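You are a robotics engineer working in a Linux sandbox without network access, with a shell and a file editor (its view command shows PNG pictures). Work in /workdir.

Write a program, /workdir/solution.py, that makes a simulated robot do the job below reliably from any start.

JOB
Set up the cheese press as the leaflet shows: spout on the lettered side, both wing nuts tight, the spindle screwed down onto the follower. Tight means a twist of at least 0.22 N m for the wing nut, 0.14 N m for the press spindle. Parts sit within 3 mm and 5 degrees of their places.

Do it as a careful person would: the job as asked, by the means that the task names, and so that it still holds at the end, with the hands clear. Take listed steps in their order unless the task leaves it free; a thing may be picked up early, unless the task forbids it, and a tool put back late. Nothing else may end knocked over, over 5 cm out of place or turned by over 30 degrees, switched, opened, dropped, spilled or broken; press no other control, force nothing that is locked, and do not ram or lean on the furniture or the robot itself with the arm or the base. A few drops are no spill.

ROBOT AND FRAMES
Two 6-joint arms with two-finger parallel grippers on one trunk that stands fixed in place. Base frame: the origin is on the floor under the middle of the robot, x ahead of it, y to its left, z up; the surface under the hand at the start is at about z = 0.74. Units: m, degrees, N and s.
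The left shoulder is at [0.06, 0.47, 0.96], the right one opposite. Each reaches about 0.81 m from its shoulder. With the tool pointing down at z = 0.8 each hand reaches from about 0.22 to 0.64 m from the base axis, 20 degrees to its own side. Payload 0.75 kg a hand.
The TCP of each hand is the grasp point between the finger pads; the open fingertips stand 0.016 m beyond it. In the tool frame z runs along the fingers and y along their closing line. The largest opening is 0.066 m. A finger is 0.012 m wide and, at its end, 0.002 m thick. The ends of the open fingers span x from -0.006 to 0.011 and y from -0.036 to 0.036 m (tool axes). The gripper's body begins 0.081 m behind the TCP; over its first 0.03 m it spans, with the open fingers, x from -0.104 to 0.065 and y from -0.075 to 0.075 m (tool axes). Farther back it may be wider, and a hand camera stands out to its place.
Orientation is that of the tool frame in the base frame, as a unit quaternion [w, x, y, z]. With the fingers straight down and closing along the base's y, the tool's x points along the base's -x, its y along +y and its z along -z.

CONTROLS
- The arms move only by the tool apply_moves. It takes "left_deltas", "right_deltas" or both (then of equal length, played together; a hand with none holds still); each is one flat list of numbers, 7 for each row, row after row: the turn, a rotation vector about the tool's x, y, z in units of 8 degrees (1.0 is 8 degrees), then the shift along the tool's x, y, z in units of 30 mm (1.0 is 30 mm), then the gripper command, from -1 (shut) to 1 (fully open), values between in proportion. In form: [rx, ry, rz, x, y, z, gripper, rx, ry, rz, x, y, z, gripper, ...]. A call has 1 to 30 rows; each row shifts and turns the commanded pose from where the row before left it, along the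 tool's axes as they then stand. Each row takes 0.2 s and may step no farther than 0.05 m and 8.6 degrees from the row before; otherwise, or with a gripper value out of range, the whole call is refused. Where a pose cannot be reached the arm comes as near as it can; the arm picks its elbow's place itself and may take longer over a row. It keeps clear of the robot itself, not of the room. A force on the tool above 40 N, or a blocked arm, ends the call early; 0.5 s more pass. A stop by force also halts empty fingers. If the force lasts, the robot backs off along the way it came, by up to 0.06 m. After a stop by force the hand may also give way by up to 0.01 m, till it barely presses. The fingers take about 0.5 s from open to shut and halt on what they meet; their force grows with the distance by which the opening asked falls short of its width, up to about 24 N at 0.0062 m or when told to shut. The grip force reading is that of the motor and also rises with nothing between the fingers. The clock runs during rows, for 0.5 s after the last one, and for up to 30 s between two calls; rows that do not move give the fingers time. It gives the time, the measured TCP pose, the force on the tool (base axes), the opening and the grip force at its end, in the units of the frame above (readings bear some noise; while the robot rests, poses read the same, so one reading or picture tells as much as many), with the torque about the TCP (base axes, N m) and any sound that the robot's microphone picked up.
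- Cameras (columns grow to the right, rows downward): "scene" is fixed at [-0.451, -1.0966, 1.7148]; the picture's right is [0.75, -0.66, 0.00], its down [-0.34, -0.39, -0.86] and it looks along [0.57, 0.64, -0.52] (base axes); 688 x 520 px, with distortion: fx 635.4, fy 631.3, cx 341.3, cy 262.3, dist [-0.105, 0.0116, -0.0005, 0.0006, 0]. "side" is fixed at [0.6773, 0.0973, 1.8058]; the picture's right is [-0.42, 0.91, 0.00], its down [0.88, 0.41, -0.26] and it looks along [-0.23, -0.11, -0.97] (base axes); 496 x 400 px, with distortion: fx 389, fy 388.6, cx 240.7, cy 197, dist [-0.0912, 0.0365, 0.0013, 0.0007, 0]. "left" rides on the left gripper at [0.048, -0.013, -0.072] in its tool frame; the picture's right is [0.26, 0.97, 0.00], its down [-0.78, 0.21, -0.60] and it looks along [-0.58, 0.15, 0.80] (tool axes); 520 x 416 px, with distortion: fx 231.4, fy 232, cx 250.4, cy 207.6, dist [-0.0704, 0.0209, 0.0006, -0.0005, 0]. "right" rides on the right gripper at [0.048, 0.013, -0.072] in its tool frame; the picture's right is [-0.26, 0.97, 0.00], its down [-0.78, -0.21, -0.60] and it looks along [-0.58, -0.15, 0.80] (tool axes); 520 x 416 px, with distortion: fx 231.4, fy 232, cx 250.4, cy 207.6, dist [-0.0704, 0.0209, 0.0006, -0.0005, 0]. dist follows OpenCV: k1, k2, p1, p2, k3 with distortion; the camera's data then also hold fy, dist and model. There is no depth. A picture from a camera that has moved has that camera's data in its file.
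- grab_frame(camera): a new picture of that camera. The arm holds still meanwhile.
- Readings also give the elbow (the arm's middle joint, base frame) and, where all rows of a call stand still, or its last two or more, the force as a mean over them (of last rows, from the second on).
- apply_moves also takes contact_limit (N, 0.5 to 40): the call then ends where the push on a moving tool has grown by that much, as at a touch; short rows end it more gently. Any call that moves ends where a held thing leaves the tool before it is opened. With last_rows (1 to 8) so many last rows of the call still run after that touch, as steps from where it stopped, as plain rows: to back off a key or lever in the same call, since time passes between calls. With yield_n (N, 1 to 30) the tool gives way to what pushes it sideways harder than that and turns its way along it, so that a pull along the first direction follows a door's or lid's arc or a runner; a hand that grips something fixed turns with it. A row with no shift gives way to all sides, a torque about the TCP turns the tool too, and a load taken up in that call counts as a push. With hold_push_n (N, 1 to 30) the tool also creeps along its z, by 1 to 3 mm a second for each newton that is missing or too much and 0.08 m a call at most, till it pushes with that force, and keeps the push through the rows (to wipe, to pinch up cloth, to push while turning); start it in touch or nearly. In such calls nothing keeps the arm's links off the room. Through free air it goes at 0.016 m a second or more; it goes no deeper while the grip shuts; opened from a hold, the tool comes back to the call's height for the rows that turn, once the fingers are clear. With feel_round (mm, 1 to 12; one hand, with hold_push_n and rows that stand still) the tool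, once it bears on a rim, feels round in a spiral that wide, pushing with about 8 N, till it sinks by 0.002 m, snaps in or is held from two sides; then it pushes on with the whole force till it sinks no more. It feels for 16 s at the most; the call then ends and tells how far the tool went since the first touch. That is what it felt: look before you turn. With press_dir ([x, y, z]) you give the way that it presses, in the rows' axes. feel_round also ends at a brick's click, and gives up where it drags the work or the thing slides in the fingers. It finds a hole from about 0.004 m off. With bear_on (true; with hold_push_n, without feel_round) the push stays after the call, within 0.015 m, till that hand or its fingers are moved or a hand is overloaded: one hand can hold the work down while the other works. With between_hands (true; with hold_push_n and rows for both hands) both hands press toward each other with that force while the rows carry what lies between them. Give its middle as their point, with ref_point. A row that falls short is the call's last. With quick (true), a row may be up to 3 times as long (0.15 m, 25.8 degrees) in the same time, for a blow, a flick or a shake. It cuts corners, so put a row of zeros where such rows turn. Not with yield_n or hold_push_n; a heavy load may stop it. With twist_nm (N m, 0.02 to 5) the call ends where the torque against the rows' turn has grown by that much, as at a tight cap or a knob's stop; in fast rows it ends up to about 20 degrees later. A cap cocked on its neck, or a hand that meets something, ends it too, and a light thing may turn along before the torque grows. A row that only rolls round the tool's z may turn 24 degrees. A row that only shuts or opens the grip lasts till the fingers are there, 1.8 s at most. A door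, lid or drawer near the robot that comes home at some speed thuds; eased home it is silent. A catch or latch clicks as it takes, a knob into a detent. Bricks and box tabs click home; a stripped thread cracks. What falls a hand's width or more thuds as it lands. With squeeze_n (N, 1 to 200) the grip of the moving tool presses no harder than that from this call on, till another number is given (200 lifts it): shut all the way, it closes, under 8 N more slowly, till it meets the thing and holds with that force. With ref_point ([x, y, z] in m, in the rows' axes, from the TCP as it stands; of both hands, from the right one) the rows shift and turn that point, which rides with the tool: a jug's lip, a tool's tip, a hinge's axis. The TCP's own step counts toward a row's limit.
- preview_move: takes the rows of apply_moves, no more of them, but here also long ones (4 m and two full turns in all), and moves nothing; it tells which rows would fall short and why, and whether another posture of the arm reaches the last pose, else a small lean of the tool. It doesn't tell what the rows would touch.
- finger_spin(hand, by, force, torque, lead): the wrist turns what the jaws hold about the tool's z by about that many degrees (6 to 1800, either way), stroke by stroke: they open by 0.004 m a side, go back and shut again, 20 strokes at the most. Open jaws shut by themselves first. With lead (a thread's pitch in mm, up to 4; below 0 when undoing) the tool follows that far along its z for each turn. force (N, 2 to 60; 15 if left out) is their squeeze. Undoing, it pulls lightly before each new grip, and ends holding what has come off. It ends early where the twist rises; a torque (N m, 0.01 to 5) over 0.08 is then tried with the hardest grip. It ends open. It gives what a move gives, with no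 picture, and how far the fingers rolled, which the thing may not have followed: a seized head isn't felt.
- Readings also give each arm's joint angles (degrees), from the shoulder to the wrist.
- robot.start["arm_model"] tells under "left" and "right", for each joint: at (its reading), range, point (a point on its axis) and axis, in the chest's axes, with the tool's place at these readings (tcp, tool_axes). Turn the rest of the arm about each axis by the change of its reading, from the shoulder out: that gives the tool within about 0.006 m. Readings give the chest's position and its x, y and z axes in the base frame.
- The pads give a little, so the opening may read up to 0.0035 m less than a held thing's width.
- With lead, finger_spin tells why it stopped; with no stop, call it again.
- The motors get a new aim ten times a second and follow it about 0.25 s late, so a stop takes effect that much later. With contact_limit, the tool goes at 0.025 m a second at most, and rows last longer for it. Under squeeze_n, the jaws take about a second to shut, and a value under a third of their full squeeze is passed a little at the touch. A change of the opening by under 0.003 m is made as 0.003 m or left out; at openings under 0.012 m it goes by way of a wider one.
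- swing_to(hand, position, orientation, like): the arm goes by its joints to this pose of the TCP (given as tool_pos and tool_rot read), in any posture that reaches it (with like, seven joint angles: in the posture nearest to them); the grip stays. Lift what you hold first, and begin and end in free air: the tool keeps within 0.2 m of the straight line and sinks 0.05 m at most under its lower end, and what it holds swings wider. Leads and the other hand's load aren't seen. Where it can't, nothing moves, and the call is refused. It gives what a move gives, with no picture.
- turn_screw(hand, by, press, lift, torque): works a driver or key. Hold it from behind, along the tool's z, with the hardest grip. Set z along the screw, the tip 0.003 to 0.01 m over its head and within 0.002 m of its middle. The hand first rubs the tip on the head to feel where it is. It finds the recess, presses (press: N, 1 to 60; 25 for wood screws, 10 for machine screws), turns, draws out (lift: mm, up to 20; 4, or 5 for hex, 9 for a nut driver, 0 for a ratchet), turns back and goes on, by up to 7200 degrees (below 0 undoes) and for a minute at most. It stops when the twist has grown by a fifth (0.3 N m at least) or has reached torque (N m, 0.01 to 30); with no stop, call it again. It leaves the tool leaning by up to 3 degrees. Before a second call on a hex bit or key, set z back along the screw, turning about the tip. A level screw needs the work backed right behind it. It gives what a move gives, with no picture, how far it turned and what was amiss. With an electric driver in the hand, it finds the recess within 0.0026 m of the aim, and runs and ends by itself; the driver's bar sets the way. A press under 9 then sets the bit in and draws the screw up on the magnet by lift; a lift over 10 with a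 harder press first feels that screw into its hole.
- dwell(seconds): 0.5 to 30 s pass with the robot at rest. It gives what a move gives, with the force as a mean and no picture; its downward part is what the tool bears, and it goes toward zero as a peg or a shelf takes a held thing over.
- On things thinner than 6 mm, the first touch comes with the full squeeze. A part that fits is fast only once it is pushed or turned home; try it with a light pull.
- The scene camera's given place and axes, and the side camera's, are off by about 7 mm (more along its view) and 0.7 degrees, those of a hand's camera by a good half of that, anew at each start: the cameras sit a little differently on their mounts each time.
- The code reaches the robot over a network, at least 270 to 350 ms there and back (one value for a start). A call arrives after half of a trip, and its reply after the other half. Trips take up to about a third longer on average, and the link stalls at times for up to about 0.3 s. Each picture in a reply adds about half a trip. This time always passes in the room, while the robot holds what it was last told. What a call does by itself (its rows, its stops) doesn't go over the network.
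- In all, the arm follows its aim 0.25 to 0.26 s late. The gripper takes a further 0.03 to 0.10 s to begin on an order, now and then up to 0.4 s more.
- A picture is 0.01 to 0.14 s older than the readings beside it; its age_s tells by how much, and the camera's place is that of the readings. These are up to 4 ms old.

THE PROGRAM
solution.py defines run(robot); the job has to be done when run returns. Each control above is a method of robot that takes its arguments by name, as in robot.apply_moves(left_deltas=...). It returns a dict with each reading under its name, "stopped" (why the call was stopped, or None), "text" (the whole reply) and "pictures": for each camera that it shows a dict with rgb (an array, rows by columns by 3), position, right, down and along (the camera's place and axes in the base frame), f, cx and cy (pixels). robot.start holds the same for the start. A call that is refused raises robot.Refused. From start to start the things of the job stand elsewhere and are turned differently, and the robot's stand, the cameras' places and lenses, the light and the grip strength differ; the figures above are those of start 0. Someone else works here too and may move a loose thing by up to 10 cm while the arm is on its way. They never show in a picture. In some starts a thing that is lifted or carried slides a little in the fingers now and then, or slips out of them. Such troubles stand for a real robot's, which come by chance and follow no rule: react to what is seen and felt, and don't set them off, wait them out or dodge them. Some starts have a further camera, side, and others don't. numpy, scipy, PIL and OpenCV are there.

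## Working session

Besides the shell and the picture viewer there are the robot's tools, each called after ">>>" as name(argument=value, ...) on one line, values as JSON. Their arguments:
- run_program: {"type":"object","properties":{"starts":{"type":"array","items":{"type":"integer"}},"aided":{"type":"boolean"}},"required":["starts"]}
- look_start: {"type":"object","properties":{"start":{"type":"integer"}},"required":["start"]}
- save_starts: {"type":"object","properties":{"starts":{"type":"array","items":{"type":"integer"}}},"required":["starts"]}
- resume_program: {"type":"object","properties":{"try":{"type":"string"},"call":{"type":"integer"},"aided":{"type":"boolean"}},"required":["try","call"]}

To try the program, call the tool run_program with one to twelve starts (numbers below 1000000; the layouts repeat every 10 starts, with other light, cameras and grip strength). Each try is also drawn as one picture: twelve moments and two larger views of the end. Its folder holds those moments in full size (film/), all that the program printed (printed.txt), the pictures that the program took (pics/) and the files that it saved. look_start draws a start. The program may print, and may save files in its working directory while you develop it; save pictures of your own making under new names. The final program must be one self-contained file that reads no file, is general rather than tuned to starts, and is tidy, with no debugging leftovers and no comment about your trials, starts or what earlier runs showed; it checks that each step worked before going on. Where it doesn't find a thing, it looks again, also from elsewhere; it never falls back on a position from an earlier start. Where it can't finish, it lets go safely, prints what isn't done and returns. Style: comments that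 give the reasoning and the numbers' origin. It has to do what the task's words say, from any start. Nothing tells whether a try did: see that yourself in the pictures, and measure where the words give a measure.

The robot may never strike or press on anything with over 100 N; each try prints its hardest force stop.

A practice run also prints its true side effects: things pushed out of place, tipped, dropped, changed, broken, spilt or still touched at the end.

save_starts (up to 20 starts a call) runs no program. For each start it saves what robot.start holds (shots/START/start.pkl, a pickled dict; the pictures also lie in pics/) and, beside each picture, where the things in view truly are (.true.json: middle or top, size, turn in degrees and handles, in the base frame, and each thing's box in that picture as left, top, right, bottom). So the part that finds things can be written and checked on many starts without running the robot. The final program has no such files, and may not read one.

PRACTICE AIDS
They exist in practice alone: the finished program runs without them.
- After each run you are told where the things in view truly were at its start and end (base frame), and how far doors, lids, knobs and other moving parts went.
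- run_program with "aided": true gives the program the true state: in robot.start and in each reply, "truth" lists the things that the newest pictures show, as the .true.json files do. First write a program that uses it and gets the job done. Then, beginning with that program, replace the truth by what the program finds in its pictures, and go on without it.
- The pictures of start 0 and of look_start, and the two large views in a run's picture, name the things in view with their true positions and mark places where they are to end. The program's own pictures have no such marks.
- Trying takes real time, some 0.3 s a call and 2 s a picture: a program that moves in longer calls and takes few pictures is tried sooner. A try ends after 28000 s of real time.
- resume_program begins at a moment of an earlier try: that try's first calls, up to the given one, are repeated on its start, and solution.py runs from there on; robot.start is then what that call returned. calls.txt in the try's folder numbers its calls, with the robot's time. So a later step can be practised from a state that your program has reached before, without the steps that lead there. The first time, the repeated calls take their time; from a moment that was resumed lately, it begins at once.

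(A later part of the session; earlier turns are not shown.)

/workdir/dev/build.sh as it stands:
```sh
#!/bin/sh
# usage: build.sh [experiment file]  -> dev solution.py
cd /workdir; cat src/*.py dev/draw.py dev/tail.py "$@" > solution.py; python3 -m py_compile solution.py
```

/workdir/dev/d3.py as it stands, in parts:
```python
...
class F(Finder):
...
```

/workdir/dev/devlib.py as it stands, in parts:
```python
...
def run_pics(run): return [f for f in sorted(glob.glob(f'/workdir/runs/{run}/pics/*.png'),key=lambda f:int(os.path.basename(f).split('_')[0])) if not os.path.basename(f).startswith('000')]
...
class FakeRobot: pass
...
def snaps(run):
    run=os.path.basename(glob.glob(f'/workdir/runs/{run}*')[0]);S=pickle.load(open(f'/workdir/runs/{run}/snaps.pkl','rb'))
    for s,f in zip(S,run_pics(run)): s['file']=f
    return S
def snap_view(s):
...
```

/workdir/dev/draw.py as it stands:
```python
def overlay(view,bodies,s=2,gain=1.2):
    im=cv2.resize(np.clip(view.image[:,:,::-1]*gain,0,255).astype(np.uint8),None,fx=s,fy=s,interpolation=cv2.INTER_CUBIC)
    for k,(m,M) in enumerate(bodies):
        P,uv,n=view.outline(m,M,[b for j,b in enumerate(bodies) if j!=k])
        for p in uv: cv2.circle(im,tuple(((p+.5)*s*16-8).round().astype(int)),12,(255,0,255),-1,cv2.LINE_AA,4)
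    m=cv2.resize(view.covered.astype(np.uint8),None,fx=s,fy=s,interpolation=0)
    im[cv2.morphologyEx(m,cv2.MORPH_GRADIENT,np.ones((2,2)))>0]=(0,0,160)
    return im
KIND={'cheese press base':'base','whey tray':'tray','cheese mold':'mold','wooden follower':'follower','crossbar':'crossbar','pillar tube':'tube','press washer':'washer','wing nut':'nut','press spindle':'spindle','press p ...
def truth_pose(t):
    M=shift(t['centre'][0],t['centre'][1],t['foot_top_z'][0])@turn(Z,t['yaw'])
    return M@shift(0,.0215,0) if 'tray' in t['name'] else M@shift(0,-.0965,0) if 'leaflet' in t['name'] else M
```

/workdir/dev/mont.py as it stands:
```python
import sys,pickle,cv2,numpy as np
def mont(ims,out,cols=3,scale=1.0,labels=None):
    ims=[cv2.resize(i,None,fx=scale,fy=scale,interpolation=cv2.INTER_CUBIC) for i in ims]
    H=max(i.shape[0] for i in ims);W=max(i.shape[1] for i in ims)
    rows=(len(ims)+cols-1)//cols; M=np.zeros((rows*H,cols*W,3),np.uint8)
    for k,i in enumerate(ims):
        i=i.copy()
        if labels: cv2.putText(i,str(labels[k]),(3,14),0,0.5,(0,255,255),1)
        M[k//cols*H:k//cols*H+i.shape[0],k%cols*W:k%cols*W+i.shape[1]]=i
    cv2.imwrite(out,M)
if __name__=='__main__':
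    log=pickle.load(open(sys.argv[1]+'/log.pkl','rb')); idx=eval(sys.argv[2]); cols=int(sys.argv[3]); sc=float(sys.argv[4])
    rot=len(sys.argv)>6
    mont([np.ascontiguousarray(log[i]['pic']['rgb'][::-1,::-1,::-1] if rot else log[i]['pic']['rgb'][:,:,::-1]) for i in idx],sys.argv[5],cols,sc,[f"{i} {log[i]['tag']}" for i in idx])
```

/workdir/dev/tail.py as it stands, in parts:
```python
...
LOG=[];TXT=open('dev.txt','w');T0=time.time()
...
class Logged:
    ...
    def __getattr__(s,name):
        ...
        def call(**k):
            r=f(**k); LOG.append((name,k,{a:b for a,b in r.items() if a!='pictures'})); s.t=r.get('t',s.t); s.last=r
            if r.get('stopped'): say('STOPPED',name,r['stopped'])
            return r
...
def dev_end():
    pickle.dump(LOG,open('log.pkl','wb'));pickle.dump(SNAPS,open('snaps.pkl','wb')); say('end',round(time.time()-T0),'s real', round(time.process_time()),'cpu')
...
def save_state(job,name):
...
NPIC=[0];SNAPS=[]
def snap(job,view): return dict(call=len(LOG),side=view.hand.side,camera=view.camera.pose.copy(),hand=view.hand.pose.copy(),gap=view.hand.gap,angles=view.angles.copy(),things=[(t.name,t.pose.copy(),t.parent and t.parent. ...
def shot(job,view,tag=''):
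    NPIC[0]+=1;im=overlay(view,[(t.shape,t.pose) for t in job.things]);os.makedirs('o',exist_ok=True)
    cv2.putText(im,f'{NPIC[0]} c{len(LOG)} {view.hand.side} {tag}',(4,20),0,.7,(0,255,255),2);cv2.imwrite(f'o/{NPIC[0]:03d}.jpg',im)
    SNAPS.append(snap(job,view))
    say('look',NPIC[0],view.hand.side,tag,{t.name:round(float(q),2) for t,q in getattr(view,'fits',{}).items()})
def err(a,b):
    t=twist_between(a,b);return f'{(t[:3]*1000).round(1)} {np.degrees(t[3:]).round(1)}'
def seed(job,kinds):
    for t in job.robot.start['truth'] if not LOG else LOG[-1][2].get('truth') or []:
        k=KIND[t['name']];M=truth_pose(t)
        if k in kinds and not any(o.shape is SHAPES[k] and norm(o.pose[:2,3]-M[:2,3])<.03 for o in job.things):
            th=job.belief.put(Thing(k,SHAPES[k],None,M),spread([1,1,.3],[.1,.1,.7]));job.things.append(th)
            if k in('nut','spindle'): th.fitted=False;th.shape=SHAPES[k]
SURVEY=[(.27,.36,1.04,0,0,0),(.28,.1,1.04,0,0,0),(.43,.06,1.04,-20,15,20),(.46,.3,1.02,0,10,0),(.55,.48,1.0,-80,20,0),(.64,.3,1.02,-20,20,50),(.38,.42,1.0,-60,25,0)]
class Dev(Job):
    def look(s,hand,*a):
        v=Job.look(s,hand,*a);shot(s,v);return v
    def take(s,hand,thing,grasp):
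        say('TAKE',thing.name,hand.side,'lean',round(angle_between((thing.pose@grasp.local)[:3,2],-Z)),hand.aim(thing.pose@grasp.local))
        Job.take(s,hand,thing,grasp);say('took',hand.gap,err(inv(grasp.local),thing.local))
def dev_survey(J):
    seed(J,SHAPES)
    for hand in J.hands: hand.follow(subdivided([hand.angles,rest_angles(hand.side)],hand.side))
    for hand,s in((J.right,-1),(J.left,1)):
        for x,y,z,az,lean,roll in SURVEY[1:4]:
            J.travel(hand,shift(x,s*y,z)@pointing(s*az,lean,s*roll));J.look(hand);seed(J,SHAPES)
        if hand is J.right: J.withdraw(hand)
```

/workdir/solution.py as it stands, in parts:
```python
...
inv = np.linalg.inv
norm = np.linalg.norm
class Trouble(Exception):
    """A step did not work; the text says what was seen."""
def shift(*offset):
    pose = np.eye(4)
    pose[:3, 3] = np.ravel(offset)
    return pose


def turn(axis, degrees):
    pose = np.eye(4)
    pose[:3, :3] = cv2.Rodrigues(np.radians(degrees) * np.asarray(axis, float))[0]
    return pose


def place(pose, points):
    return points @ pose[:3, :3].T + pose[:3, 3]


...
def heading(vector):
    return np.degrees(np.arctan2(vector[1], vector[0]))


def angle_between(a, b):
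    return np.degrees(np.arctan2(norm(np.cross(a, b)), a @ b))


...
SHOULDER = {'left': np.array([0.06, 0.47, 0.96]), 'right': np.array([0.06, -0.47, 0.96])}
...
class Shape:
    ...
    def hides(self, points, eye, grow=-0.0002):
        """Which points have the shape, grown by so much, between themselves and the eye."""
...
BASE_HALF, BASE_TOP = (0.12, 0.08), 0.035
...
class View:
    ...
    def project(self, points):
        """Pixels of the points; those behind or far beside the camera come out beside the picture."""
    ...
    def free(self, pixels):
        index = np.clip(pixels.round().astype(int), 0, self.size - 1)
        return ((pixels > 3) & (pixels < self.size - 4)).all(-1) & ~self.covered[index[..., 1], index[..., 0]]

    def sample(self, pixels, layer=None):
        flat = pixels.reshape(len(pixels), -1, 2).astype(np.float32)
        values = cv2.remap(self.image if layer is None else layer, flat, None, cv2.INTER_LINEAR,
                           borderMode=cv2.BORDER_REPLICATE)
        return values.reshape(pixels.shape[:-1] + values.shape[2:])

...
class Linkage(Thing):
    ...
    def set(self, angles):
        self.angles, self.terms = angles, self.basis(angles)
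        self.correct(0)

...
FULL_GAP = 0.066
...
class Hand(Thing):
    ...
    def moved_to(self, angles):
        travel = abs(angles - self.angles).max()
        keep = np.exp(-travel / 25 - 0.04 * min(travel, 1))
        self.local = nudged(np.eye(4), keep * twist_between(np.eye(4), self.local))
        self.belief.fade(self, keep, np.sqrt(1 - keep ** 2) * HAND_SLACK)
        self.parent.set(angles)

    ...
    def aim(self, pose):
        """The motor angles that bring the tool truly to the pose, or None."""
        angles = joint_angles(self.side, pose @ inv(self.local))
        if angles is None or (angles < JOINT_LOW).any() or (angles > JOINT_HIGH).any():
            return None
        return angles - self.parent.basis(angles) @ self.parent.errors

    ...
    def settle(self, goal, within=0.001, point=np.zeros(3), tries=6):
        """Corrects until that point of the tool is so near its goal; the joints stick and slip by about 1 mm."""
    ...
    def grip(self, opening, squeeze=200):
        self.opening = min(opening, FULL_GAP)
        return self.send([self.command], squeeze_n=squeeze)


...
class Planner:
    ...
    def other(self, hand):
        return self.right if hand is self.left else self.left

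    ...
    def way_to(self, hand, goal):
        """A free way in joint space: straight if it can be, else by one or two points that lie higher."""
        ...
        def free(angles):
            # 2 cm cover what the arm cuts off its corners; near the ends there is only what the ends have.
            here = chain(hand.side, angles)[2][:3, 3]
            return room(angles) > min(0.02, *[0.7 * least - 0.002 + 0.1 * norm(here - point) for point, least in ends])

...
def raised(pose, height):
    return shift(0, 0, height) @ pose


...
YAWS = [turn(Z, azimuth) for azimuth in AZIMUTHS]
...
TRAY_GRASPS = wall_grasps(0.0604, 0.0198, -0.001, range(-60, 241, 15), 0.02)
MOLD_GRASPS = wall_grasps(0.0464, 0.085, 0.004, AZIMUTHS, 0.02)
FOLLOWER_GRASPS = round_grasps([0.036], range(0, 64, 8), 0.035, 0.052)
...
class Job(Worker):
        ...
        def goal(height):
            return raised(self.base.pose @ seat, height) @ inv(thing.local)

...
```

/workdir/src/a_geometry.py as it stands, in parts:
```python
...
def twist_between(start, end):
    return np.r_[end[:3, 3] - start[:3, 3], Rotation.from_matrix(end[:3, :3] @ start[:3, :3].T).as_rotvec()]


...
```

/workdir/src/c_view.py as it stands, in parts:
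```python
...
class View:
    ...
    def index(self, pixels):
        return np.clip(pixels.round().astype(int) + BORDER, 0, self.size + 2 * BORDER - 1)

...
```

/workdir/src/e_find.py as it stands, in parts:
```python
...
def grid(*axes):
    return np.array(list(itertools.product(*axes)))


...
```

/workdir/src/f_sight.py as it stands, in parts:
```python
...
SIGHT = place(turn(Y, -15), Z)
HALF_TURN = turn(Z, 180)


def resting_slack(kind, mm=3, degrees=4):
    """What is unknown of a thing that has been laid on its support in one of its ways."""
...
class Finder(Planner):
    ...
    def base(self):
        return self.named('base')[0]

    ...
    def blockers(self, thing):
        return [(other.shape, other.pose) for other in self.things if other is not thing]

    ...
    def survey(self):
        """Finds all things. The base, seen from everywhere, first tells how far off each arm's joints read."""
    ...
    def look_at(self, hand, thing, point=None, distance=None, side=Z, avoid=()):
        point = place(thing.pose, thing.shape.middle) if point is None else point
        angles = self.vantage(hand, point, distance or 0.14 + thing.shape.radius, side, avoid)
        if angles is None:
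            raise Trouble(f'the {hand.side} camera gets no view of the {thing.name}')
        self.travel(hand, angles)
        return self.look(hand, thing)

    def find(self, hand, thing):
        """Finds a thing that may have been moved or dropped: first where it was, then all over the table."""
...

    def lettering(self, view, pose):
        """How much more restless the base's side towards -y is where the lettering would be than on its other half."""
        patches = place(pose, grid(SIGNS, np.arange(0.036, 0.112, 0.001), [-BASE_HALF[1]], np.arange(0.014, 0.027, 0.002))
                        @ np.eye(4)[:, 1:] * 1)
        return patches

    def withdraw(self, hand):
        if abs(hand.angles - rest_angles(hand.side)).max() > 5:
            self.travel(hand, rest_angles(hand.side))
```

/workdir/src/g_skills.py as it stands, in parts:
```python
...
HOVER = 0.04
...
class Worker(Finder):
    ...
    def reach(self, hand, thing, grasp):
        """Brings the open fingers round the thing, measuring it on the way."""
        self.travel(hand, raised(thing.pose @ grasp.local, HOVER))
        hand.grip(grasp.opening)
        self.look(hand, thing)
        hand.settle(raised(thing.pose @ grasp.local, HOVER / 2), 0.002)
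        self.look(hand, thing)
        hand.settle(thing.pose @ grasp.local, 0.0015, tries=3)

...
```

```bash
cd /workdir; python3 - <<'E'
import re
s=open('src/f_sight.py').read()
a=s.index("    def lettering(self");b=s.index("    def withdraw(self")
s=s[:a]+'''    def marks(self, face):
        """How much the shade varies where the lettering would be if the base stood so; None if no hand sees there."""
        spots = grid(np.arange(-0.112, -0.04, 0.001), [-BASE_HALF[1]], np.arange(0.009, 0.02, 0.001))
        for hand in sorted(self.hands, key=lambda hand: norm(place(self.base.pose @ face, spots[0]) - SHOULDER[hand.side])):
            with contextlib.suppress(Trouble):
                self.withdraw(self.other(hand))
                pose = self.base.pose @ face
                view = self.look_at(hand, self.base, place(pose, spots.mean(0)), 0.13, 0.6 * Z - pose[:3, 1])
                pose = self.base.pose @ face
                points, eye = place(pose, spots), place(inv(pose), view.eye) - spots.mean(0)
                hidden = np.any([shape.hides(place(inv(at), points), place(inv(at), view.eye), 0.003)
                                 for shape, at in self.blockers(self.base)], 0) | ~view.free(view.project(points))
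                say('marks', hand.side, eye, hidden.mean())
                # Letters run together at less than 0.5 px a mm.
                if hidden.mean() < 0.4 and -eye[1] * view.focal[0] / (eye @ eye) > 500:
                    shade = np.log(view.sample(view.project(points))[:, 0].mean(1) + 8).reshape(-1, 11)
                    return np.median(abs(shade - cv2.blur(shade, (1, 9))).ravel()[~hidden])
        return None

    def read_lettering(self):
        """Turns the base's frame round if the lettering is on its other long side."""
        faces = sorted((np.eye(4), HALF_TURN), key=lambda face: -(self.base.pose @ face)[0, 1])
        marks = [self.marks(face) for face in faces]
        say('lettering', marks)
        if marks == [None, None]:
            raise Trouble('neither long side of the base can be seen')
        self.base.local = self.base.local @ faces[np.argmax([LETTERED if mark is None else mark for mark in marks])]

'''+s[b:]
s=s.replace("HALF_TURN = turn(Z, 180)\n","HALF_TURN = turn(Z, 180)\n# The shade of lettered wood varies more than this, that of plain wood less (see marks).\nLETTERED = 0.012\n")
s=s.replace('''        for hand in sorted(self.hands, key=lambda hand: norm(place(self.base.pose @ face, spots[0])''','''        for hand in sorted(self.hands, key=lambda hand: norm(place(self.base.pose @ face, spots[0])''')
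open('src/f_sight.py','w').write(s)
s=open('src/g_skills.py').read()
s=s.replace('''        hand.grip(grasp.opening)
        self.look(hand, thing)
        hand.settle(raised(thing.pose @ grasp.local, HOVER / 2), 0.002)
''','''        if self.look(hand, thing).fits.get(thing, 0) < 0.55:
            thing.lost = True
            raise Trouble(f'the {thing.name} is not where it was')
        hand.grip(grasp.opening)
        hand.settle(raised(thing.pose @ grasp.local, HOVER / 2), 0.002)
''')
open('src/g_skills.py','w').write(s)
s=open('dev/tail.py').read()
a=s.index("def seed(")
s=s[:a]+'''class Dev(Job):
    def look(s,hand,*a,view=None):
        v=Job.look(s,hand,*a,view=view)
        if view is None: shot(s,v)
        return v
    def take(s,hand,thing,grasp):
        say('TAKE',thing.name,hand.side,'lean',round(angle_between((thing.pose@grasp.local)[:3,2],-Z)),hand.aim(thing.pose@grasp.local))
        Job.take(s,hand,thing,grasp);say('took',hand.gap,err(inv(grasp.local),thing.local))
    def again(s,step,*a):
        for k in range(3):
            try: return step(*a)
            except Trouble as e:
                say('TROUBLE',e)
                if k==2: raise
                for h in s.hands:
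                    if h.held: raise
                for h in s.hands:
                    if h.gap<.06: h.grip(FULL_GAP)
                for t in s.things:
                    if t.lost: s.find(min(s.hands,key=lambda h:norm(h.pose[:3,3]-t.pose[:3,3])),t);say('found',t.name,t.pose[:3,3])
'''
s=s.replace("r=f(**k); LOG.append((name,k,{a:b for a,b in r.items() if a!='pictures'}))","r=f(**k); LOG.append((name,k,{a:b for a,b in r.items() if a!='pictures'})); NGRAB[0]+=name=='grab_frame'")
s=s.replace("LOG=[];","LOG=[];NGRAB=[0];")
s=s.replace("def snap(job,view): return dict(call=len(LOG),","def snap(job,view): return dict(grab=NGRAB[0],call=len(LOG),")
open('dev/tail.py','w').write(s)
s=open('dev/devlib.py').read()
s=s.replace("    for s,f in zip(S,run_pics(run)): s['file']=f\n","    F=run_pics(run)\n    for k,s in enumerate(S): s['file']=F[s.get('grab',k+1)-1]\n")
open('dev/devlib.py','w').write(s)
E
cat > dev/e5.py <<'E'
def run(robot):
    robot=Logged(robot);J=Dev(robot)
    try:
        try: J.survey()
        except Trouble as e: say('TROUBLE',e)
        N={t.name:t for t in J.things}
        say([(t.name,t.pose[:3,3].round(3)) for t in J.things])
        J.read_lettering();say('base yaw',heading(J.base.pose[:3,0]))
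        save_state(J,'survey')
        J.again(J.bring_near,too_far_from_left)
        save_state(J,'nearleft')
        J.withdraw(J.right)
        J.again(J.set_in,J.left,N['tray'],TRAY_GRASPS,[shift(0,0,BASE_TOP)],.013)
        save_state(J,'tray')
        J.again(J.set_in,J.left,N['mold'],MOLD_GRASPS,[shift(0,0,.0385)@y for y in YAWS],.017)
        save_state(J,'mold')
        J.again(J.set_in,J.left,N['follower'],FOLLOWER_GRASPS,[shift(0,0,.097)@y for y in YAWS],.0265)
        save_state(J,'filled')
        J.again(J.bring_near,too_far_from_right)
        J.withdraw(J.left)
        save_state(J,'near')
    except Exception: say(traceback.format_exc())
    dev_end()
E
cat > dev/lint.py <<'E'
# poor man's pyflakes: undefined global names and unknown attributes
import ast,builtins,sys,symtable
src=open('/workdir/solution.py').read();tree=ast.parse(src);top=symtable.symtable(src,'s','exec')
known={s.get_name() for s in top.get_symbols() if s.is_assigned() or s.is_imported() or s.is_namespace()}|set(dir(builtins));used=set()
def walk(t):
    for s in t.get_symbols():
        if s.is_referenced() and (s.is_global() or t is top):
            used.add(s.get_name())
            if s.get_name() not in known: print('undefined',s.get_name(),'in',t.get_name())
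    for c in t.get_children(): walk(c)
walk(top)
stored={n.attr for n in ast.walk(tree) if isinstance(n,ast.Attribute) and isinstance(n.ctx,ast.Store)}|{n.name for n in ast.walk(tree) if isinstance(n,ast.FunctionDef)}|{t.id for c in ast.walk(tree) if isinstance(c,ast.ClassDef) for n in c.body if isinstance(n,ast.Assign) for t in ast.walk(n) if isinstance(t,ast.Name)}
for n in ast.walk(tree):
    if isinstance(n,ast.Attribute) and isinstance(n.value,ast.Name) and n.value.id in('self','hand','thing','view','J') and n.attr not in stored: print('attr?',n.value.id,n.attr,n.lineno)
if len(sys.argv)>1:
    print('unused',sorted(known-set(dir(builtins))-used))
    loaded={n.attr for n in ast.walk(tree) if isinstance(n,ast.Attribute) and isinstance(n.ctx,ast.Load)}
    print('unused methods',[n.name for c in ast.walk(tree) if isinstance(c,ast.ClassDef) for n in c.body if isinstance(n,ast.FunctionDef) and n.name not in loaded and n.name[0]!='_'])
E
echo "python3 dev/lint.py" >> dev/build.sh; sh dev/build.sh dev/e5.py
cd dev; cat > t8.py <<'E'
from devlib import *
# offline: lettering vantages with the replayed survey
exec(open('d3.py').read().split('for st in')[0].split('\n',1)[1])
def say(*a): print(*a)
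class G(F):
    def travel(s,hand,goal):
        a=hand.aim(goal) if goal.ndim==2 else goal;p=s.way_to(hand,a)
        if p is None: raise Trouble('way')
        hand.moved_to(a)
    def look(s,hand,*a,view=None):
        if view: return F.look(s,hand,*a,view=view)
        v=s.V[0];v.camera=hand.camera;v.hand=hand;return v
for st in eval(sys.argv[1]):
    r=FakeRobot();r.start=pickle.load(open(f'/workdir/shots/{st}/start.pkl','rb'));J=G(r);J.run=f'007_start{st}';J.V=[]
    try: J.survey()
    except Trouble as e: print(e)
    t0=time.time();J.read_lettering();print(st,time.time()-t0)
E
(python3 t8.py "[0,1,4]" > /tmp/a.txt 2>&1 & python3 t8.py "[5,8]" > /tmp/b.txt 2>&1; wait); cat /tmp/a.txt /tmp/b.txt
```

```text
Traceback (most recent call last):
  File "/workdir/dev/t8.py", line 17, in <module>
    t0=time.time();J.read_lettering();print(st,time.time()-t0)
                   ~~~~~~~~~~~~~~~~^^
  File "/workdir/src/f_sight.py", line 212, in read_lettering
    marks = [self.marks(face) for face in faces]
             ~~~~~~~~~~^^^^^^
  File "/workdir/src/f_sight.py", line 202, in marks
    say('marks', hand.side, eye, hidden.mean())
    ^^^
NameError: name 'say' is not defined
Traceback (most recent call last):
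  File "/workdir/dev/t8.py", line 17, in <module>
    t0=time.time();J.read_lettering();print(st,time.time()-t0)
                   ~~~~~~~~~~~~~~~~^^
  File "/workdir/src/f_sight.py", line 212, in read_lettering
    marks = [self.marks(face) for face in faces]
             ~~~~~~~~~~^^^^^^
  File "/workdir/src/f_sight.py", line 202, in marks
    say('marks', hand.side, eye, hidden.mean())
    ^^^
NameError: name 'say' is not defined
```

```bash
cd /workdir/dev; cat >> devlib.py <<'E'
def say(*a): print(*a)
def err(a,b):
    t=twist_between(a,b);return f'{(t[:3]*1000).round(1)} {np.degrees(t[3:]).round(1)}'
E
(python3 t8.py "[0,1,4]" > /tmp/a.txt 2>&1 & python3 t8.py "[5,8]" > /tmp/b.txt 2>&1; wait); cat /tmp/a.txt /tmp/b.txt
```

```text
marks left [-0.03   -0.133   0.1001] 0.0
Traceback (most recent call last):
  File "/workdir/dev/t8.py", line 17, in <module>
    t0=time.time();J.read_lettering();print(st,time.time()-t0)
                   ~~~~~~~~~~~~~~~~^^
  File "/workdir/src/f_sight.py", line 212, in read_lettering
    marks = [self.marks(face) for face in faces]
             ~~~~~~~~~~^^^^^^
  File "/workdir/src/f_sight.py", line 205, in marks
    shade = np.log(view.sample(view.project(points))[:, 0].mean(1) + 8).reshape(-1, 11)
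                   ~~~~~~~~~~~~~~~~~~~~~~~~~~~~~~~~~~~~~~~~~~~~^^^
numpy.exceptions.AxisError: axis 1 is out of bounds for array of dimension 1
marks left [ 0.0147 -0.1063  0.1305] 0.0
Traceback (most recent call last):
  File "/workdir/dev/t8.py", line 17, in <module>
    t0=time.time();J.read_lettering();print(st,time.time()-t0)
                   ~~~~~~~~~~~~~~~~^^
  File "/workdir/src/f_sight.py", line 212, in read_lettering
    marks = [self.marks(face) for face in faces]
             ~~~~~~~~~~^^^^^^
  File "/workdir/src/f_sight.py", line 205, in marks
    shade = np.log(view.sample(view.project(points))[:, 0].mean(1) + 8).reshape(-1, 11)
                   ~~~~~~~~~~~~~~~~~~~~~~~~~~~~~~~~~~~~~~~~~~~~^^^
numpy.exceptions.AxisError: axis 1 is out of bounds for array of dimension 1
```

```bash
cd /workdir; sed -i 's/view.sample(view.project(points))\[:, 0\].mean(1)/view.sample(view.project(points)).mean(1)/' src/f_sight.py; cd dev; (python3 t8.py "[0,1,4]" > /tmp/a.txt 2>&1 & python3 t8.py "[5,8]" > /tmp/b.txt 2>&1; wait); cat /tmp/a.txt /tmp/b.txt; cd ..; sh dev/build.sh dev/e5.py
```

```text
marks left [-0.03   -0.133   0.1001] 0.0
lettering [np.float32(0.0037920475), None]
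0 0.830394983291626
marks right [ 0.0083 -0.0825  0.1006] 0.0
marks left [ 0.0874 -0.1045  0.1   ] 0.0
lettering [np.float32(0.008974075), np.float32(0.006132126)]
1 0.5584657192230225
marks left [-0.0116 -0.104   0.0773] 0.0
lettering [np.float32(0.008276463), None]
4 0.7087831497192383
marks left [ 0.0147 -0.1063  0.1305] 0.0
marks right [-0.0199 -0.1054  0.1305] 0.0
lettering [np.float32(0.004212141), np.float32(0.0032413006)]
5 0.43845438957214355
marks left [-0.0029 -0.1361  0.1003] 0.0
marks right [-0.0823 -0.0188  0.1464] 0.0
lettering [np.float32(0.0047705173), None]
8 0.9972217082977295
```

>>> run_program(starts=[20,21,22,23,24,25,26,27,28,29], aided=true)

```text
start 20: the program ran to its end; ended at 1090 s after 553 calls; force stops 0; side effects: none; picture: runs/013_start20/film.png
truly, at the start (base frame, m): cheese press base middle [0.55, 0.002, 0.843], turned -94.0 degrees; whey tray middle [0.504, 0.221, 0.75], turned -88.0 degrees; cheese mold middle [0.46, 0.389, 0.782], turned 69.0 degrees; wooden follower middle [0.605, 0.375, 0.762], turned -88.0 degrees; crossbar middle [0.355, 0.015, 0.75], turned 49.0 degrees; pillar tube middle [0.585, -0.22, 0.812], turned -90.0 degrees; press washer middle [0.473, -0.22, 0.762], turned -90.0 degrees; pillar tube middle [0.585, -0.29, 0.812], turned -90.0 degrees; press washer middle [0.473, -0.29, 0.762], turned -90.0 degrees; wing nut middle [0.663, -0.318, 0.749], turned -20.0 degrees; wing nut middle [0.4, -0.378, 0.749], turned 153.0 degrees; press spindle middle [0.639, -0.195, 0.772], turned -65.0 degrees; press parts board middle [0.53, -0.3, 0.762], turned -90.0 degrees
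truly, at the end (base frame, m): cheese press base middle [0.337, -0.129, 0.843], turned -103.0 degrees; whey tray middle [0.317, -0.122, 0.785], turned -103.0 degrees; cheese mold middle [0.337, -0.129, 0.821], turned 53.0 degrees; wooden follower middle [0.338, -0.128, 0.859], turned 61.0 degrees; crossbar middle [0.534, -0.532, 0.75], turned 0.0 degrees; pillar tube middle [0.585, -0.22, 0.812], turned -90.0 degrees; press washer middle [0.473, -0.22, 0.762], turned -90.0 degrees; pillar tube middle [0.585, -0.29, 0.812], turned -90.0 degrees; press washer middle [0.473, -0.29, 0.762], turned -90.0 degrees; wing nut middle [0.663, -0.318, 0.749], turned -20.0 degrees; wing nut middle [0.4, -0.378, 0.749], turned 153.0 degrees; press spindle middle [0.639, -0.195, 0.772], turned -65.0 degrees; press parts board middle [0.53, -0.3, 0.762], turned -90.0 degrees

start 21: the program ran to its end; ended at 1118 s after 537 calls; force stops 0; side effects: none; picture: runs/013_start21/film.png
truly, at the start (base frame, m): cheese press base middle [0.53, -0.023, 0.843], turned 154.0 degrees; whey tray middle [0.571, 0.201, 0.75], turned -88.0 degrees; cheese mold middle [0.315, 0.216, 0.782], turned 128.0 degrees; wooden follower middle [0.619, 0.355, 0.762], turned 91.0 degrees; crossbar middle [0.3, -0.079, 0.75], turned 102.0 degrees; pillar tube middle [0.601, -0.25, 0.812], turned -94.0 degrees; press washer middle [0.49, -0.242, 0.762], turned -94.0 degrees; pillar tube middle [0.597, -0.319, 0.812], turned -94.0 degrees; press washer middle [0.485, -0.312, 0.762], turned -94.0 degrees; wing nut middle [0.605, -0.435, 0.759], turned -11.0 degrees; wing nut middle [0.403, -0.24, 0.749], turned -109.0 degrees; press spindle middle [0.4, -0.396, 0.762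], turned -95.0 degrees; press parts board middle [0.541, -0.326, 0.762], turned -94.0 degrees
truly, at the end (base frame, m): cheese press base middle [0.306, -0.092, 0.843], turned 86.0 degrees; whey tray middle [0.327, -0.09, 0.785], turned 91.0 degrees; cheese mold middle [0.306, -0.092, 0.821], turned 153.0 degrees; wooden follower middle [0.307, -0.092, 0.859], turned -38.0 degrees; crossbar middle [0.467, -0.559, 0.75], turned 0.0 degrees; pillar tube middle [0.601, -0.25, 0.812], turned -94.0 degrees; press washer middle [0.49, -0.242, 0.762], turned -94.0 degrees; pillar tube middle [0.597, -0.319, 0.812], turned -94.0 degrees; press washer middle [0.485, -0.312, 0.762], turned -94.0 degrees; wing nut middle [0.605, -0.435, 0.759], turned -11.0 degrees; wing nut middle [0.403, -0.24, 0.749], turned -109.0 degrees; press spindle middle [0.4, -0.396, 0.762], turned -95.0 degrees; press parts board middle [0.541, -0.326, 0.762], turned -94.0 degrees

start 22: the program ran to its end; ended at 1121 s after 547 calls; force stops 0; side effects: none; picture: runs/013_start22/film.png
truly, at the start (base frame, m): cheese press base middle [0.539, -0.033, 0.843], turned -90.0 degrees; whey tray middle [0.357, 0.192, 0.75], turned -101.0 degrees; cheese mold middle [0.44, 0.388, 0.782], turned -68.0 degrees; wooden follower middle [0.671, 0.31, 0.762], turned 50.0 degrees; crossbar middle [0.37, -0.021, 0.75], turned -86.0 degrees; pillar tube middle [0.567, -0.215, 0.812], turned -93.0 degrees; press washer middle [0.456, -0.209, 0.762], turned -93.0 degrees; pillar tube middle [0.564, -0.285, 0.812], turned -93.0 degrees; press washer middle [0.452, -0.279, 0.762], turned -93.0 degrees; wing nut middle [0.367, -0.292, 0.749], turned 97.0 degrees; wing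 nut middle [0.544, -0.472, 0.749], turned -160.0 degrees; press spindle middle [0.684, -0.16, 0.762], turned -162.0 degrees; press parts board middle [0.508, -0.292, 0.762], turned -93.0 degrees
truly, at the end (base frame, m): cheese press base middle [0.451, -0.055, 0.843], turned -137.0 degrees; whey tray middle [0.436, -0.04, 0.785], turned -137.0 degrees; cheese mold middle [0.45, -0.056, 0.821], turned 117.0 degrees; wooden follower middle [0.451, -0.056, 0.859], turned 50.0 degrees; crossbar middle [0.433, -0.59, 0.75], turned 180.0 degrees; pillar tube middle [0.547, -0.232, 0.812], turned -85.0 degrees; press washer middle [0.438, -0.223, 0.757], turned -85.0 degrees; pillar tube middle [0.552, -0.301, 0.812], turned -85.0 degrees; press washer middle [0.442, -0.293, 0.757], turned -86.0 degrees; wing nut middle [0.367, -0.292, 0.749], turned 97.0 degrees; wing nut middle [0.544, -0.472, 0.749], turned -160.0 degrees; press spindle middle [0.684, -0.16, 0.762], turned -162.0 degrees; press parts board middle [0.498, -0.316, 0.762], turned -85.0 degrees

start 23: the program ran to its end; ended at 693 s after 324 calls; force stops 0; side effects: none; picture: runs/013_start23/film.png
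truly, at the start (base frame, m): cheese press base middle [0.537, -0.013, 0.843], turned -91.0 degrees; whey tray middle [0.379, 0.225, 0.75], turned -178.0 degrees; cheese mold middle [0.481, 0.414, 0.782], turned -151.0 degrees; wooden follower middle [0.711, 0.349, 0.762], turned 80.0 degrees; crossbar middle [0.308, -0.192, 0.75], turned 124.0 degrees; pillar tube middle [0.585, -0.232, 0.812], turned -89.0 degrees; press washer middle [0.473, -0.234, 0.762], turned -89.0 degrees; pillar tube middle [0.587, -0.302, 0.812], turned -89.0 degrees; press washer middle [0.475, -0.304, 0.762], turned -89.0 degrees; wing nut middle [0.456, -0.191, 0.749], turned -19.0 degrees; wing nut middle [0.663, -0.248, 0.749], turned 0.0 degrees; press spindle middle [0.609, -0.427, 0.754], turned -115.0 degrees; press parts board middle [0.532, -0.313, 0.762], turned -89.0 degrees
truly, at the end (base frame, m): cheese press base middle [0.482, -0.012, 0.843], turned -44.0 degrees; whey tray middle [0.469, -0.028, 0.785], turned -38.0 degrees; cheese mold middle [0.484, -0.013, 0.821], turned 71.0 degrees; wooden follower middle [0.711, 0.349, 0.762], turned 80.0 degrees; crossbar middle [0.504, -0.556, 0.75], turned 1.0 degrees; pillar tube middle [0.585, -0.232, 0.812], turned -89.0 degrees; press washer middle [0.473, -0.234, 0.762], turned -89.0 degrees; pillar tube middle [0.587, -0.302, 0.812], turned -89.0 degrees; press washer middle [0.475, -0.304, 0.762], turned -89.0 degrees; wing nut middle [0.456, -0.191, 0.749], turned -19.0 degrees; wing nut middle [0.663, -0.248, 0.749], turned 0.0 degrees; press spindle middle [0.609, -0.427, 0.754], turned -115.0 degrees; cheese press leaflet middle [0.832, -0.091, 0.873], turned -94.0 degrees; press parts board middle [0.532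, -0.313, 0.762], turned -89.0 degrees

start 24: the program ran to its end; ended at 1054 s after 537 calls; force stops 0; side effects: none; picture: runs/013_start24/film.png
truly, at the start (base frame, m): cheese press base middle [0.558, -0.011, 0.843], turned 79.0 degrees; whey tray middle [0.572, 0.21, 0.75], turned 90.0 degrees; cheese mold middle [0.396, 0.352, 0.782], turned -52.0 degrees; wooden follower middle [0.676, 0.401, 0.762], turned 146.0 degrees; crossbar middle [0.315, 0.024, 0.75], turned 124.0 degrees; pillar tube middle [0.585, -0.22, 0.812], turned -90.0 degrees; press washer middle [0.473, -0.22, 0.762], turned -90.0 degrees; pillar tube middle [0.585, -0.29, 0.812], turned -90.0 degrees; press washer middle [0.473, -0.29, 0.762], turned -90.0 degrees; wing nut middle [0.388, -0.262, 0.749], turned 80.0 degrees; wing nut middle [0.609, -0.448, 0.749], turned 102.0 degrees; press spindle middle [0.673, -0.206, 0.762], turned 64.0 degrees
truly, at the end (base frame, m): cheese press base middle [0.435, 0.035, 0.843], turned 135.0 degrees; whey tray middle [0.45, 0.049, 0.785], turned 133.0 degrees; cheese mold middle [0.433, 0.036, 0.821], turned -117.0 degrees; wooden follower middle [0.434, 0.037, 0.859], turned -138.0 degrees; crossbar middle [0.46, -0.561, 0.75], turned -1.0 degrees; pillar tube middle [0.585, -0.22, 0.812], turned -90.0 degrees; press washer middle [0.473, -0.22, 0.762], turned -90.0 degrees; pillar tube middle [0.585, -0.29, 0.812], turned -90.0 degrees; press washer middle [0.473, -0.29, 0.762], turned -90.0 degrees; wing nut middle [0.388, -0.262, 0.749], turned 80.0 degrees; wing nut middle [0.609, -0.448, 0.749], turned 102.0 degrees; press spindle middle [0.673, -0.206, 0.762], turned 64.0 degrees; press parts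 board middle [0.53, -0.3, 0.762], turned -90.0 degrees

start 25: the program ran to its end; ended at 1067 s after 520 calls; force stops 0; side effects: none; picture: runs/013_start25/film.png
truly, at the start (base frame, m): cheese press base middle [0.571, 0.032, 0.843], turned -179.0 degrees; whey tray middle [0.389, 0.268, 0.75], turned -28.0 degrees; cheese mold middle [0.466, 0.469, 0.782], turned -2.0 degrees; wooden follower middle [0.614, 0.251, 0.762], turned 161.0 degrees; crossbar middle [0.372, 0.027, 0.75], turned -104.0 degrees; pillar tube middle [0.558, -0.228, 0.812], turned -101.0 degrees; press washer middle [0.448, -0.207, 0.762], turned -101.0 degrees; pillar tube middle [0.545, -0.297, 0.812], turned -101.0 degrees; press washer middle [0.435, -0.276, 0.762], turned -101.0 degrees; wing nut middle [0.409, -0.154, 0.749], turned -141.0 degrees; wing nut middle [0.645, -0.203, 0.749], turned 94.0 degrees; press spindle middle [0.455, -0.351, 0.772], turned 107.0 degrees
truly, at the end (base frame, m): cheese press base middle [0.289, -0.012, 0.843], turned 89.0 degrees; whey tray middle [0.31, -0.012, 0.785], turned 93.0 degrees; cheese mold middle [0.289, -0.014, 0.821], turned -60.0 degrees; wooden follower middle [0.291, -0.015, 0.859], turned 33.0 degrees; crossbar middle [0.407, -0.534, 0.75], turned 0.0 degrees; pillar tube middle [0.558, -0.228, 0.812], turned -101.0 degrees; press washer middle [0.448, -0.207, 0.762], turned -101.0 degrees; pillar tube middle [0.545, -0.297, 0.812], turned -101.0 degrees; press washer middle [0.435, -0.276, 0.762], turned -101.0 degrees; wing nut middle [0.409, -0.154, 0.749], turned -141.0 degrees; wing nut middle [0.645, -0.203, 0.749], turned 94.0 degrees; press spindle middle [0.455, -0.351, 0.772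], turned 107.0 degrees; press parts board middle [0.489, -0.296, 0.762], turned -101.0 degrees

start 26: the program ran to its end; ended at 1059 s after 522 calls; force stops 0; side effects: none; picture: runs/013_start26/film.png
truly, at the start (base frame, m): cheese press base middle [0.547, 0.009, 0.843], turned -90.0 degrees; whey tray middle [0.5, 0.284, 0.75], turned -93.0 degrees; cheese mold middle [0.458, 0.434, 0.782], turned 146.0 degrees; wooden follower middle [0.743, 0.368, 0.762], turned -85.0 degrees; crossbar middle [0.379, 0.051, 0.75], turned -106.0 degrees; pillar tube middle [0.524, -0.209, 0.812], turned -94.0 degrees; press washer middle [0.412, -0.202, 0.762], turned -94.0 degrees; pillar tube middle [0.52, -0.279, 0.812], turned -94.0 degrees; press washer middle [0.408, -0.272, 0.762], turned -94.0 degrees; wing nut middle [0.357, -0.416, 0.749], turned 89.0 degrees; wing nut middle [0.621, -0.389, 0.749], turned 61.0 degrees; press spindle middle [0.316, -0.319, 0.754], turned 147.0 degrees; press parts board middle [0.464, -0.286, 0.762], turned -94.0 degrees; cheese press leaflet middle [0.807, -0.102, 0.873], turned -79.0 degrees
truly, at the end (base frame, m): cheese press base middle [0.387, -0.031, 0.843], turned 1.0 degrees; whey tray middle [0.388, -0.052, 0.785], turned 0.0 degrees; cheese mold middle [0.389, -0.03, 0.821], turned 80.0 degrees; wooden follower middle [0.389, -0.03, 0.859], turned -4.0 degrees; crossbar middle [0.525, -0.56, 0.75], turned 180.0 degrees; pillar tube middle [0.524, -0.209, 0.812], turned -94.0 degrees; press washer middle [0.412, -0.202, 0.762], turned -94.0 degrees; pillar tube middle [0.52, -0.279, 0.812], turned -94.0 degrees; press washer middle [0.408, -0.272, 0.762], turned -94.0 degrees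; wing nut middle [0.357, -0.416, 0.749], turned 89.0 degrees; wing nut middle [0.621, -0.389, 0.749], turned 61.0 degrees; press spindle middle [0.316, -0.319, 0.754], turned 147.0 degrees; press parts board middle [0.464, -0.286, 0.762], turned -94.0 degrees

start 27: the program ran to its end; ended at 995 s after 493 calls; force stops 0; side effects: none; picture: runs/013_start27/film.png
truly, at the start (base frame, m): cheese press base middle [0.538, 0.017, 0.843], turned -84.0 degrees; whey tray middle [0.442, 0.289, 0.75], turned -100.0 degrees; cheese mold middle [0.449, 0.437, 0.782], turned 172.0 degrees; wooden follower middle [0.614, 0.288, 0.762], turned -39.0 degrees; crossbar middle [0.306, -0.015, 0.75], turned 138.0 degrees; pillar tube middle [0.585, -0.17, 0.812], turned -90.0 degrees; press washer middle [0.473, -0.17, 0.762], turned -90.0 degrees; pillar tube middle [0.585, -0.24, 0.812], turned -90.0 degrees; press washer middle [0.473, -0.24, 0.762], turned -90.0 degrees; wing nut middle [0.599, -0.394, 0.749], turned 134.0 degrees; wing nut middle [0.404, -0.328, 0.749], turned 95.0 degrees; press spindle middle [0.502, -0.388, 0.762], turned 106.0 degrees; press parts board middle [0.53, -0.25, 0.762], turned -90.0 degrees
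truly, at the end (base frame, m): cheese press base middle [0.322, -0.037, 0.843], turned -92.0 degrees; whey tray middle [0.3, -0.035, 0.785], turned -92.0 degrees; cheese mold middle [0.323, -0.036, 0.821], turned 153.0 degrees; wooden follower middle [0.324, -0.036, 0.859], turned 149.0 degrees; crossbar middle [0.497, -0.557, 0.75], turned 0.0 degrees; pillar tube middle [0.585, -0.17, 0.812], turned -90.0 degrees; press washer middle [0.473, -0.17, 0.762], turned -90.0 degrees; pillar tube middle [0.585, -0.24, 0.812], turned -90.0 degrees; press washer middle [0.473, -0.24, 0.762], turned -90.0 degrees; wing nut middle [0.599, -0.394, 0.749], turned 134.0 degrees; wing nut middle [0.404, -0.328, 0.749], turned 95.0 degrees; press spindle middle [0.502, -0.388, 0.762], turned 106.0 degrees; press parts board middle [0.53, -0.25, 0.762], turned -90.0 degrees

start 28: the program ran to its end; ended at 1045 s after 511 calls; force stops 0; side effects: none; picture: runs/013_start28/film.png
truly, at the start (base frame, m): cheese press base middle [0.538, -0.023, 0.843], turned -133.0 degrees; whey tray middle [0.285, 0.144, 0.75], turned 84.0 degrees; cheese mold middle [0.385, 0.406, 0.782], turned -129.0 degrees; wooden follower middle [0.587, 0.329, 0.762], turned -27.0 degrees; crossbar middle [0.347, -0.095, 0.75], turned 88.0 degrees; pillar tube middle [0.598, -0.216, 0.812], turned -89.0 degrees; press washer middle [0.486, -0.218, 0.762], turned -89.0 degrees; pillar tube middle [0.599, -0.286, 0.812], turned -89.0 degrees; press washer middle [0.487, -0.288, 0.762], turned -89.0 degrees; wing nut middle [0.488, -0.465, 0.749], turned -62.0 degrees; wing nut middle [0.48, -0.399, 0.759], turned -164.0 degrees; press spindle middle [0.653, -0.302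, 0.762], turned 142.0 degrees; press parts board middle [0.545, -0.297, 0.762], turned -89.0 degrees
truly, at the end (base frame, m): cheese press base middle [0.31, -0.043, 0.843], turned 101.0 degrees; whey tray middle [0.332, -0.036, 0.785], turned 103.0 degrees; cheese mold middle [0.312, -0.039, 0.821], turned -116.0 degrees; wooden follower middle [0.31, -0.039, 0.859], turned -133.0 degrees; crossbar middle [0.522, -0.592, 0.75], turned 0.0 degrees; pillar tube middle [0.598, -0.216, 0.812], turned -89.0 degrees; press washer middle [0.486, -0.218, 0.762], turned -89.0 degrees; pillar tube middle [0.599, -0.286, 0.812], turned -89.0 degrees; press washer middle [0.487, -0.288, 0.762], turned -89.0 degrees; wing nut middle [0.488, -0.465, 0.749], turned -62.0 degrees; wing nut middle [0.48, -0.399, 0.759], turned -164.0 degrees; press spindle middle [0.653, -0.302, 0.762], turned 142.0 degrees; press parts board middle [0.545, -0.297, 0.762], turned -89.0 degrees

start 29: the program ran to its end; ended at 1091 s after 528 calls; force stops 0; side effects: none; picture: runs/013_start29/film.png
truly, at the start (base frame, m): cheese press base middle [0.563, -0.025, 0.843], turned -99.0 degrees; whey tray middle [0.442, 0.201, 0.75], turned -95.0 degrees; cheese mold middle [0.466, 0.391, 0.782], turned -44.0 degrees; wooden follower middle [0.603, 0.363, 0.762], turned 76.0 degrees; crossbar middle [0.328, -0.036, 0.75], turned -73.0 degrees; pillar tube middle [0.603, -0.209, 0.812], turned -88.0 degrees; press washer middle [0.491, -0.213, 0.762], turned -88.0 degrees; pillar tube middle [0.605, -0.279, 0.812], turned -88.0 degrees; press washer middle [0.494, -0.283, 0.762], turned -88.0 degrees; wing nut middle [0.488, -0.451, 0.749], turned 88.0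 degrees; wing nut middle [0.574, -0.416, 0.748], turned 30.0 degrees; press spindle middle [0.694, -0.274, 0.754], turned 0.0 degrees; press parts board middle [0.551, -0.291, 0.762], turned -88.0 degrees
truly, at the end (base frame, m): cheese press base middle [0.347, -0.063, 0.843], turned -100.0 degrees; whey tray middle [0.326, -0.058, 0.785], turned -98.0 degrees; cheese mold middle [0.348, -0.06, 0.821], turned 165.0 degrees; wooden follower middle [0.35, -0.06, 0.859], turned 138.0 degrees; crossbar middle [0.474, -0.587, 0.75], turned -180.0 degrees; pillar tube middle [0.603, -0.209, 0.812], turned -88.0 degrees; press washer middle [0.491, -0.213, 0.762], turned -88.0 degrees; pillar tube middle [0.605, -0.279, 0.812], turned -88.0 degrees; press washer middle [0.494, -0.283, 0.762], turned -88.0 degrees; wing nut middle [0.488, -0.451, 0.749], turned 88.0 degrees; wing nut middle [0.574, -0.416, 0.748], turned 30.0 degrees; press spindle middle [0.694, -0.274, 0.754], turned 0.0 degrees; press parts board middle [0.551, -0.291, 0.762], turned -88.0 degrees
```

```bash
cd /workdir; for s in 0 1 2 3 4 5 6 7 8 9; do echo "== 2$s"; grep -E "lettering|base yaw|TROUBLE|STOPPED|seated|CHECKPOINT near |Error|Trouble|found|end " runs/013_start2$s/dev.txt | cut -c1-170; done
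```

```text
== 20
[33] lettering [np.float32(0.015129805), None]
[33] base yaw -93.4593295398464
[53] TROUBLE the base is not where it was
[57] found base [0.5426 0.0028 0.74  ]
[268] seated tray [ 0.9 -0.   0.3] [ 0.1  0.1 -0.9]
[319] seated mold [1.5 0.8 0.7] [0.1 0.1 0.3]
[321] TROUBLE the follower is not where it was
[323] found follower [0.6534 0.401  0.7401]
[383] seated follower [2.  1.6 1.8] [-1.6 -0.6 -0.5]
[553] CHECKPOINT near call 553
[553] end 1354 s real 183 cpu
== 21
[37] lettering [np.float32(0.0072238445), np.float32(0.021668911)]
[37] base yaw 154.08696603907086
[290] seated tray [-0.1  0.6  0.4] [0.2 0.1 2.7]
[323] seated mold [ 0.2  0.2 -0.3] [-0.2  0.4 -0.3]
[356] seated follower [ 0.2 -0.9  1.9] [ 1.5  0.3 -0.1]
[537] CHECKPOINT near call 537
[537] end 1347 s real 190 cpu
== 22
[59] lettering [np.float32(0.026030064), None]
[59] base yaw -89.43655812620582
[287] seated tray [-0.5  1.   0.6] [ 0.  -0.2  0.6]
[290] TROUBLE the mold is not where it was
[292] found mold [0.4217 0.4781 0.7399]
[326] seated mold [ 1.2 -0.4  1.1] [-0.2  0.  -0.4]
[373] seated follower [0.6 1.5 1.2] [1.6 0.1 0.3]
[547] CHECKPOINT near call 547
[547] end 1402 s real 223 cpu
== 23
[33] lettering [np.float32(0.019934416), None]
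[33] base yaw -91.63551773713893
[269] seated tray [-1.1  0.3 -0. ] [-0.1 -0.3 -0.3]
[324] seated mold [2.3 0.8 0.7] [ 0.1 -0.3  0.5]
[324] TROUBLE no grasp for the follower
[324] TROUBLE no grasp for the follower
[324] TROUBLE no grasp for the follower
    raise Trouble(f'no grasp for the {thing.name}')
<run_path>.Trouble: no grasp for the follower
[324] end 869 s real 115 cpu
== 24
[33] lettering [np.float32(0.0069577694), None]
[33] base yaw 80.18028787331055
[36] TROUBLE the crossbar is not where it was
[40] found crossbar [ 0.3076 -0.0655  0.74  ]
[274] seated tray [-0.5  1.3  0.1] [-0.1 -0.1 -0.2]
[312] seated mold [-0.2  0.1  0.9] [ 0.2 -0.  -0.3]
[353] seated follower [1.2 2.7 1.4] [-1.4  0.3  0.3]
[537] CHECKPOINT near call 537
[537] end 1304 s real 189 cpu
== 25
[35] lettering [np.float32(0.026051283), np.float32(0.008175135)]
[35] base yaw -178.60674777783987
[268] seated tray [ 1.1 -0.3  0.3] [0.2 0.1 2.2]
[270] TROUBLE the mold is not where it was
[272] found mold [0.4633 0.5666 0.7401]
[301] seated mold [0.2 1.  1. ] [ 0.   0.1 -0.2]
[347] seated follower [-1.5  1.5  2. ] [1.5 0.2 0.1]
[520] CHECKPOINT near call 520
[520] end 1324 s real 198 cpu
== 26
[33] lettering [np.float32(0.014170885), None]
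[33] base yaw -90.44551735856652
[266] seated tray [-0.4  1.4  0.2] [ 0.1 -0.1  0. ]
[297] seated mold [0.5 0.8 1.4] [-0.  -0.   0.1]
[353] seated follower [ 2.2 -0.1  1.5] [ 1.7  0.  -0.5]
[522] CHECKPOINT near call 522
[522] end 1338 s real 212 cpu
== 27
[33] lettering [np.float32(0.013493538), None]
[33] base yaw -83.65954273452128
[236] seated tray [ 0.6 -0.1  0.4] [-0.2 -0.1  0.3]
[282] seated mold [ 0.7 -0.4  0.4] [ 0.1 -0.  -0.3]
[316] seated follower [0.  1.4 1.8] [-1.3 -0.2  0.3]
[493] CHECKPOINT near call 493
[493] end 1244 s real 181 cpu
== 28
[38] lettering [np.float32(0.016746283), None]
[38] base yaw -132.52520776880894
[269] seated tray [ 0.9  0.3 -0.2] [-0.  -0.1  1.8]
[300] seated mold [ 0.4  0.5 -0.1] [-0.2 -0.1 -0.1]
[335] seated follower [ 1.5 -0.6  1.4] [ 1.4  0.4 -0.2]
[511] CHECKPOINT near call 511
[511] end 1292 s real 194 cpu
== 29
[33] lettering [np.float32(0.014420271), None]
[33] base yaw -99.17030921628368
[270] seated tray [ 1.9 -0.1  0.4] [ 0.1  0.2 -0.2]
[301] seated mold [ 0.2 -0.7  0.9] [-0.2  0.2  0.1]
[346] seated follower [2.3 0.6 1.9] [ 2.2  0.1 -0.2]
[528] CHECKPOINT near call 528
[528] end 1279 s real 174 cpu
```

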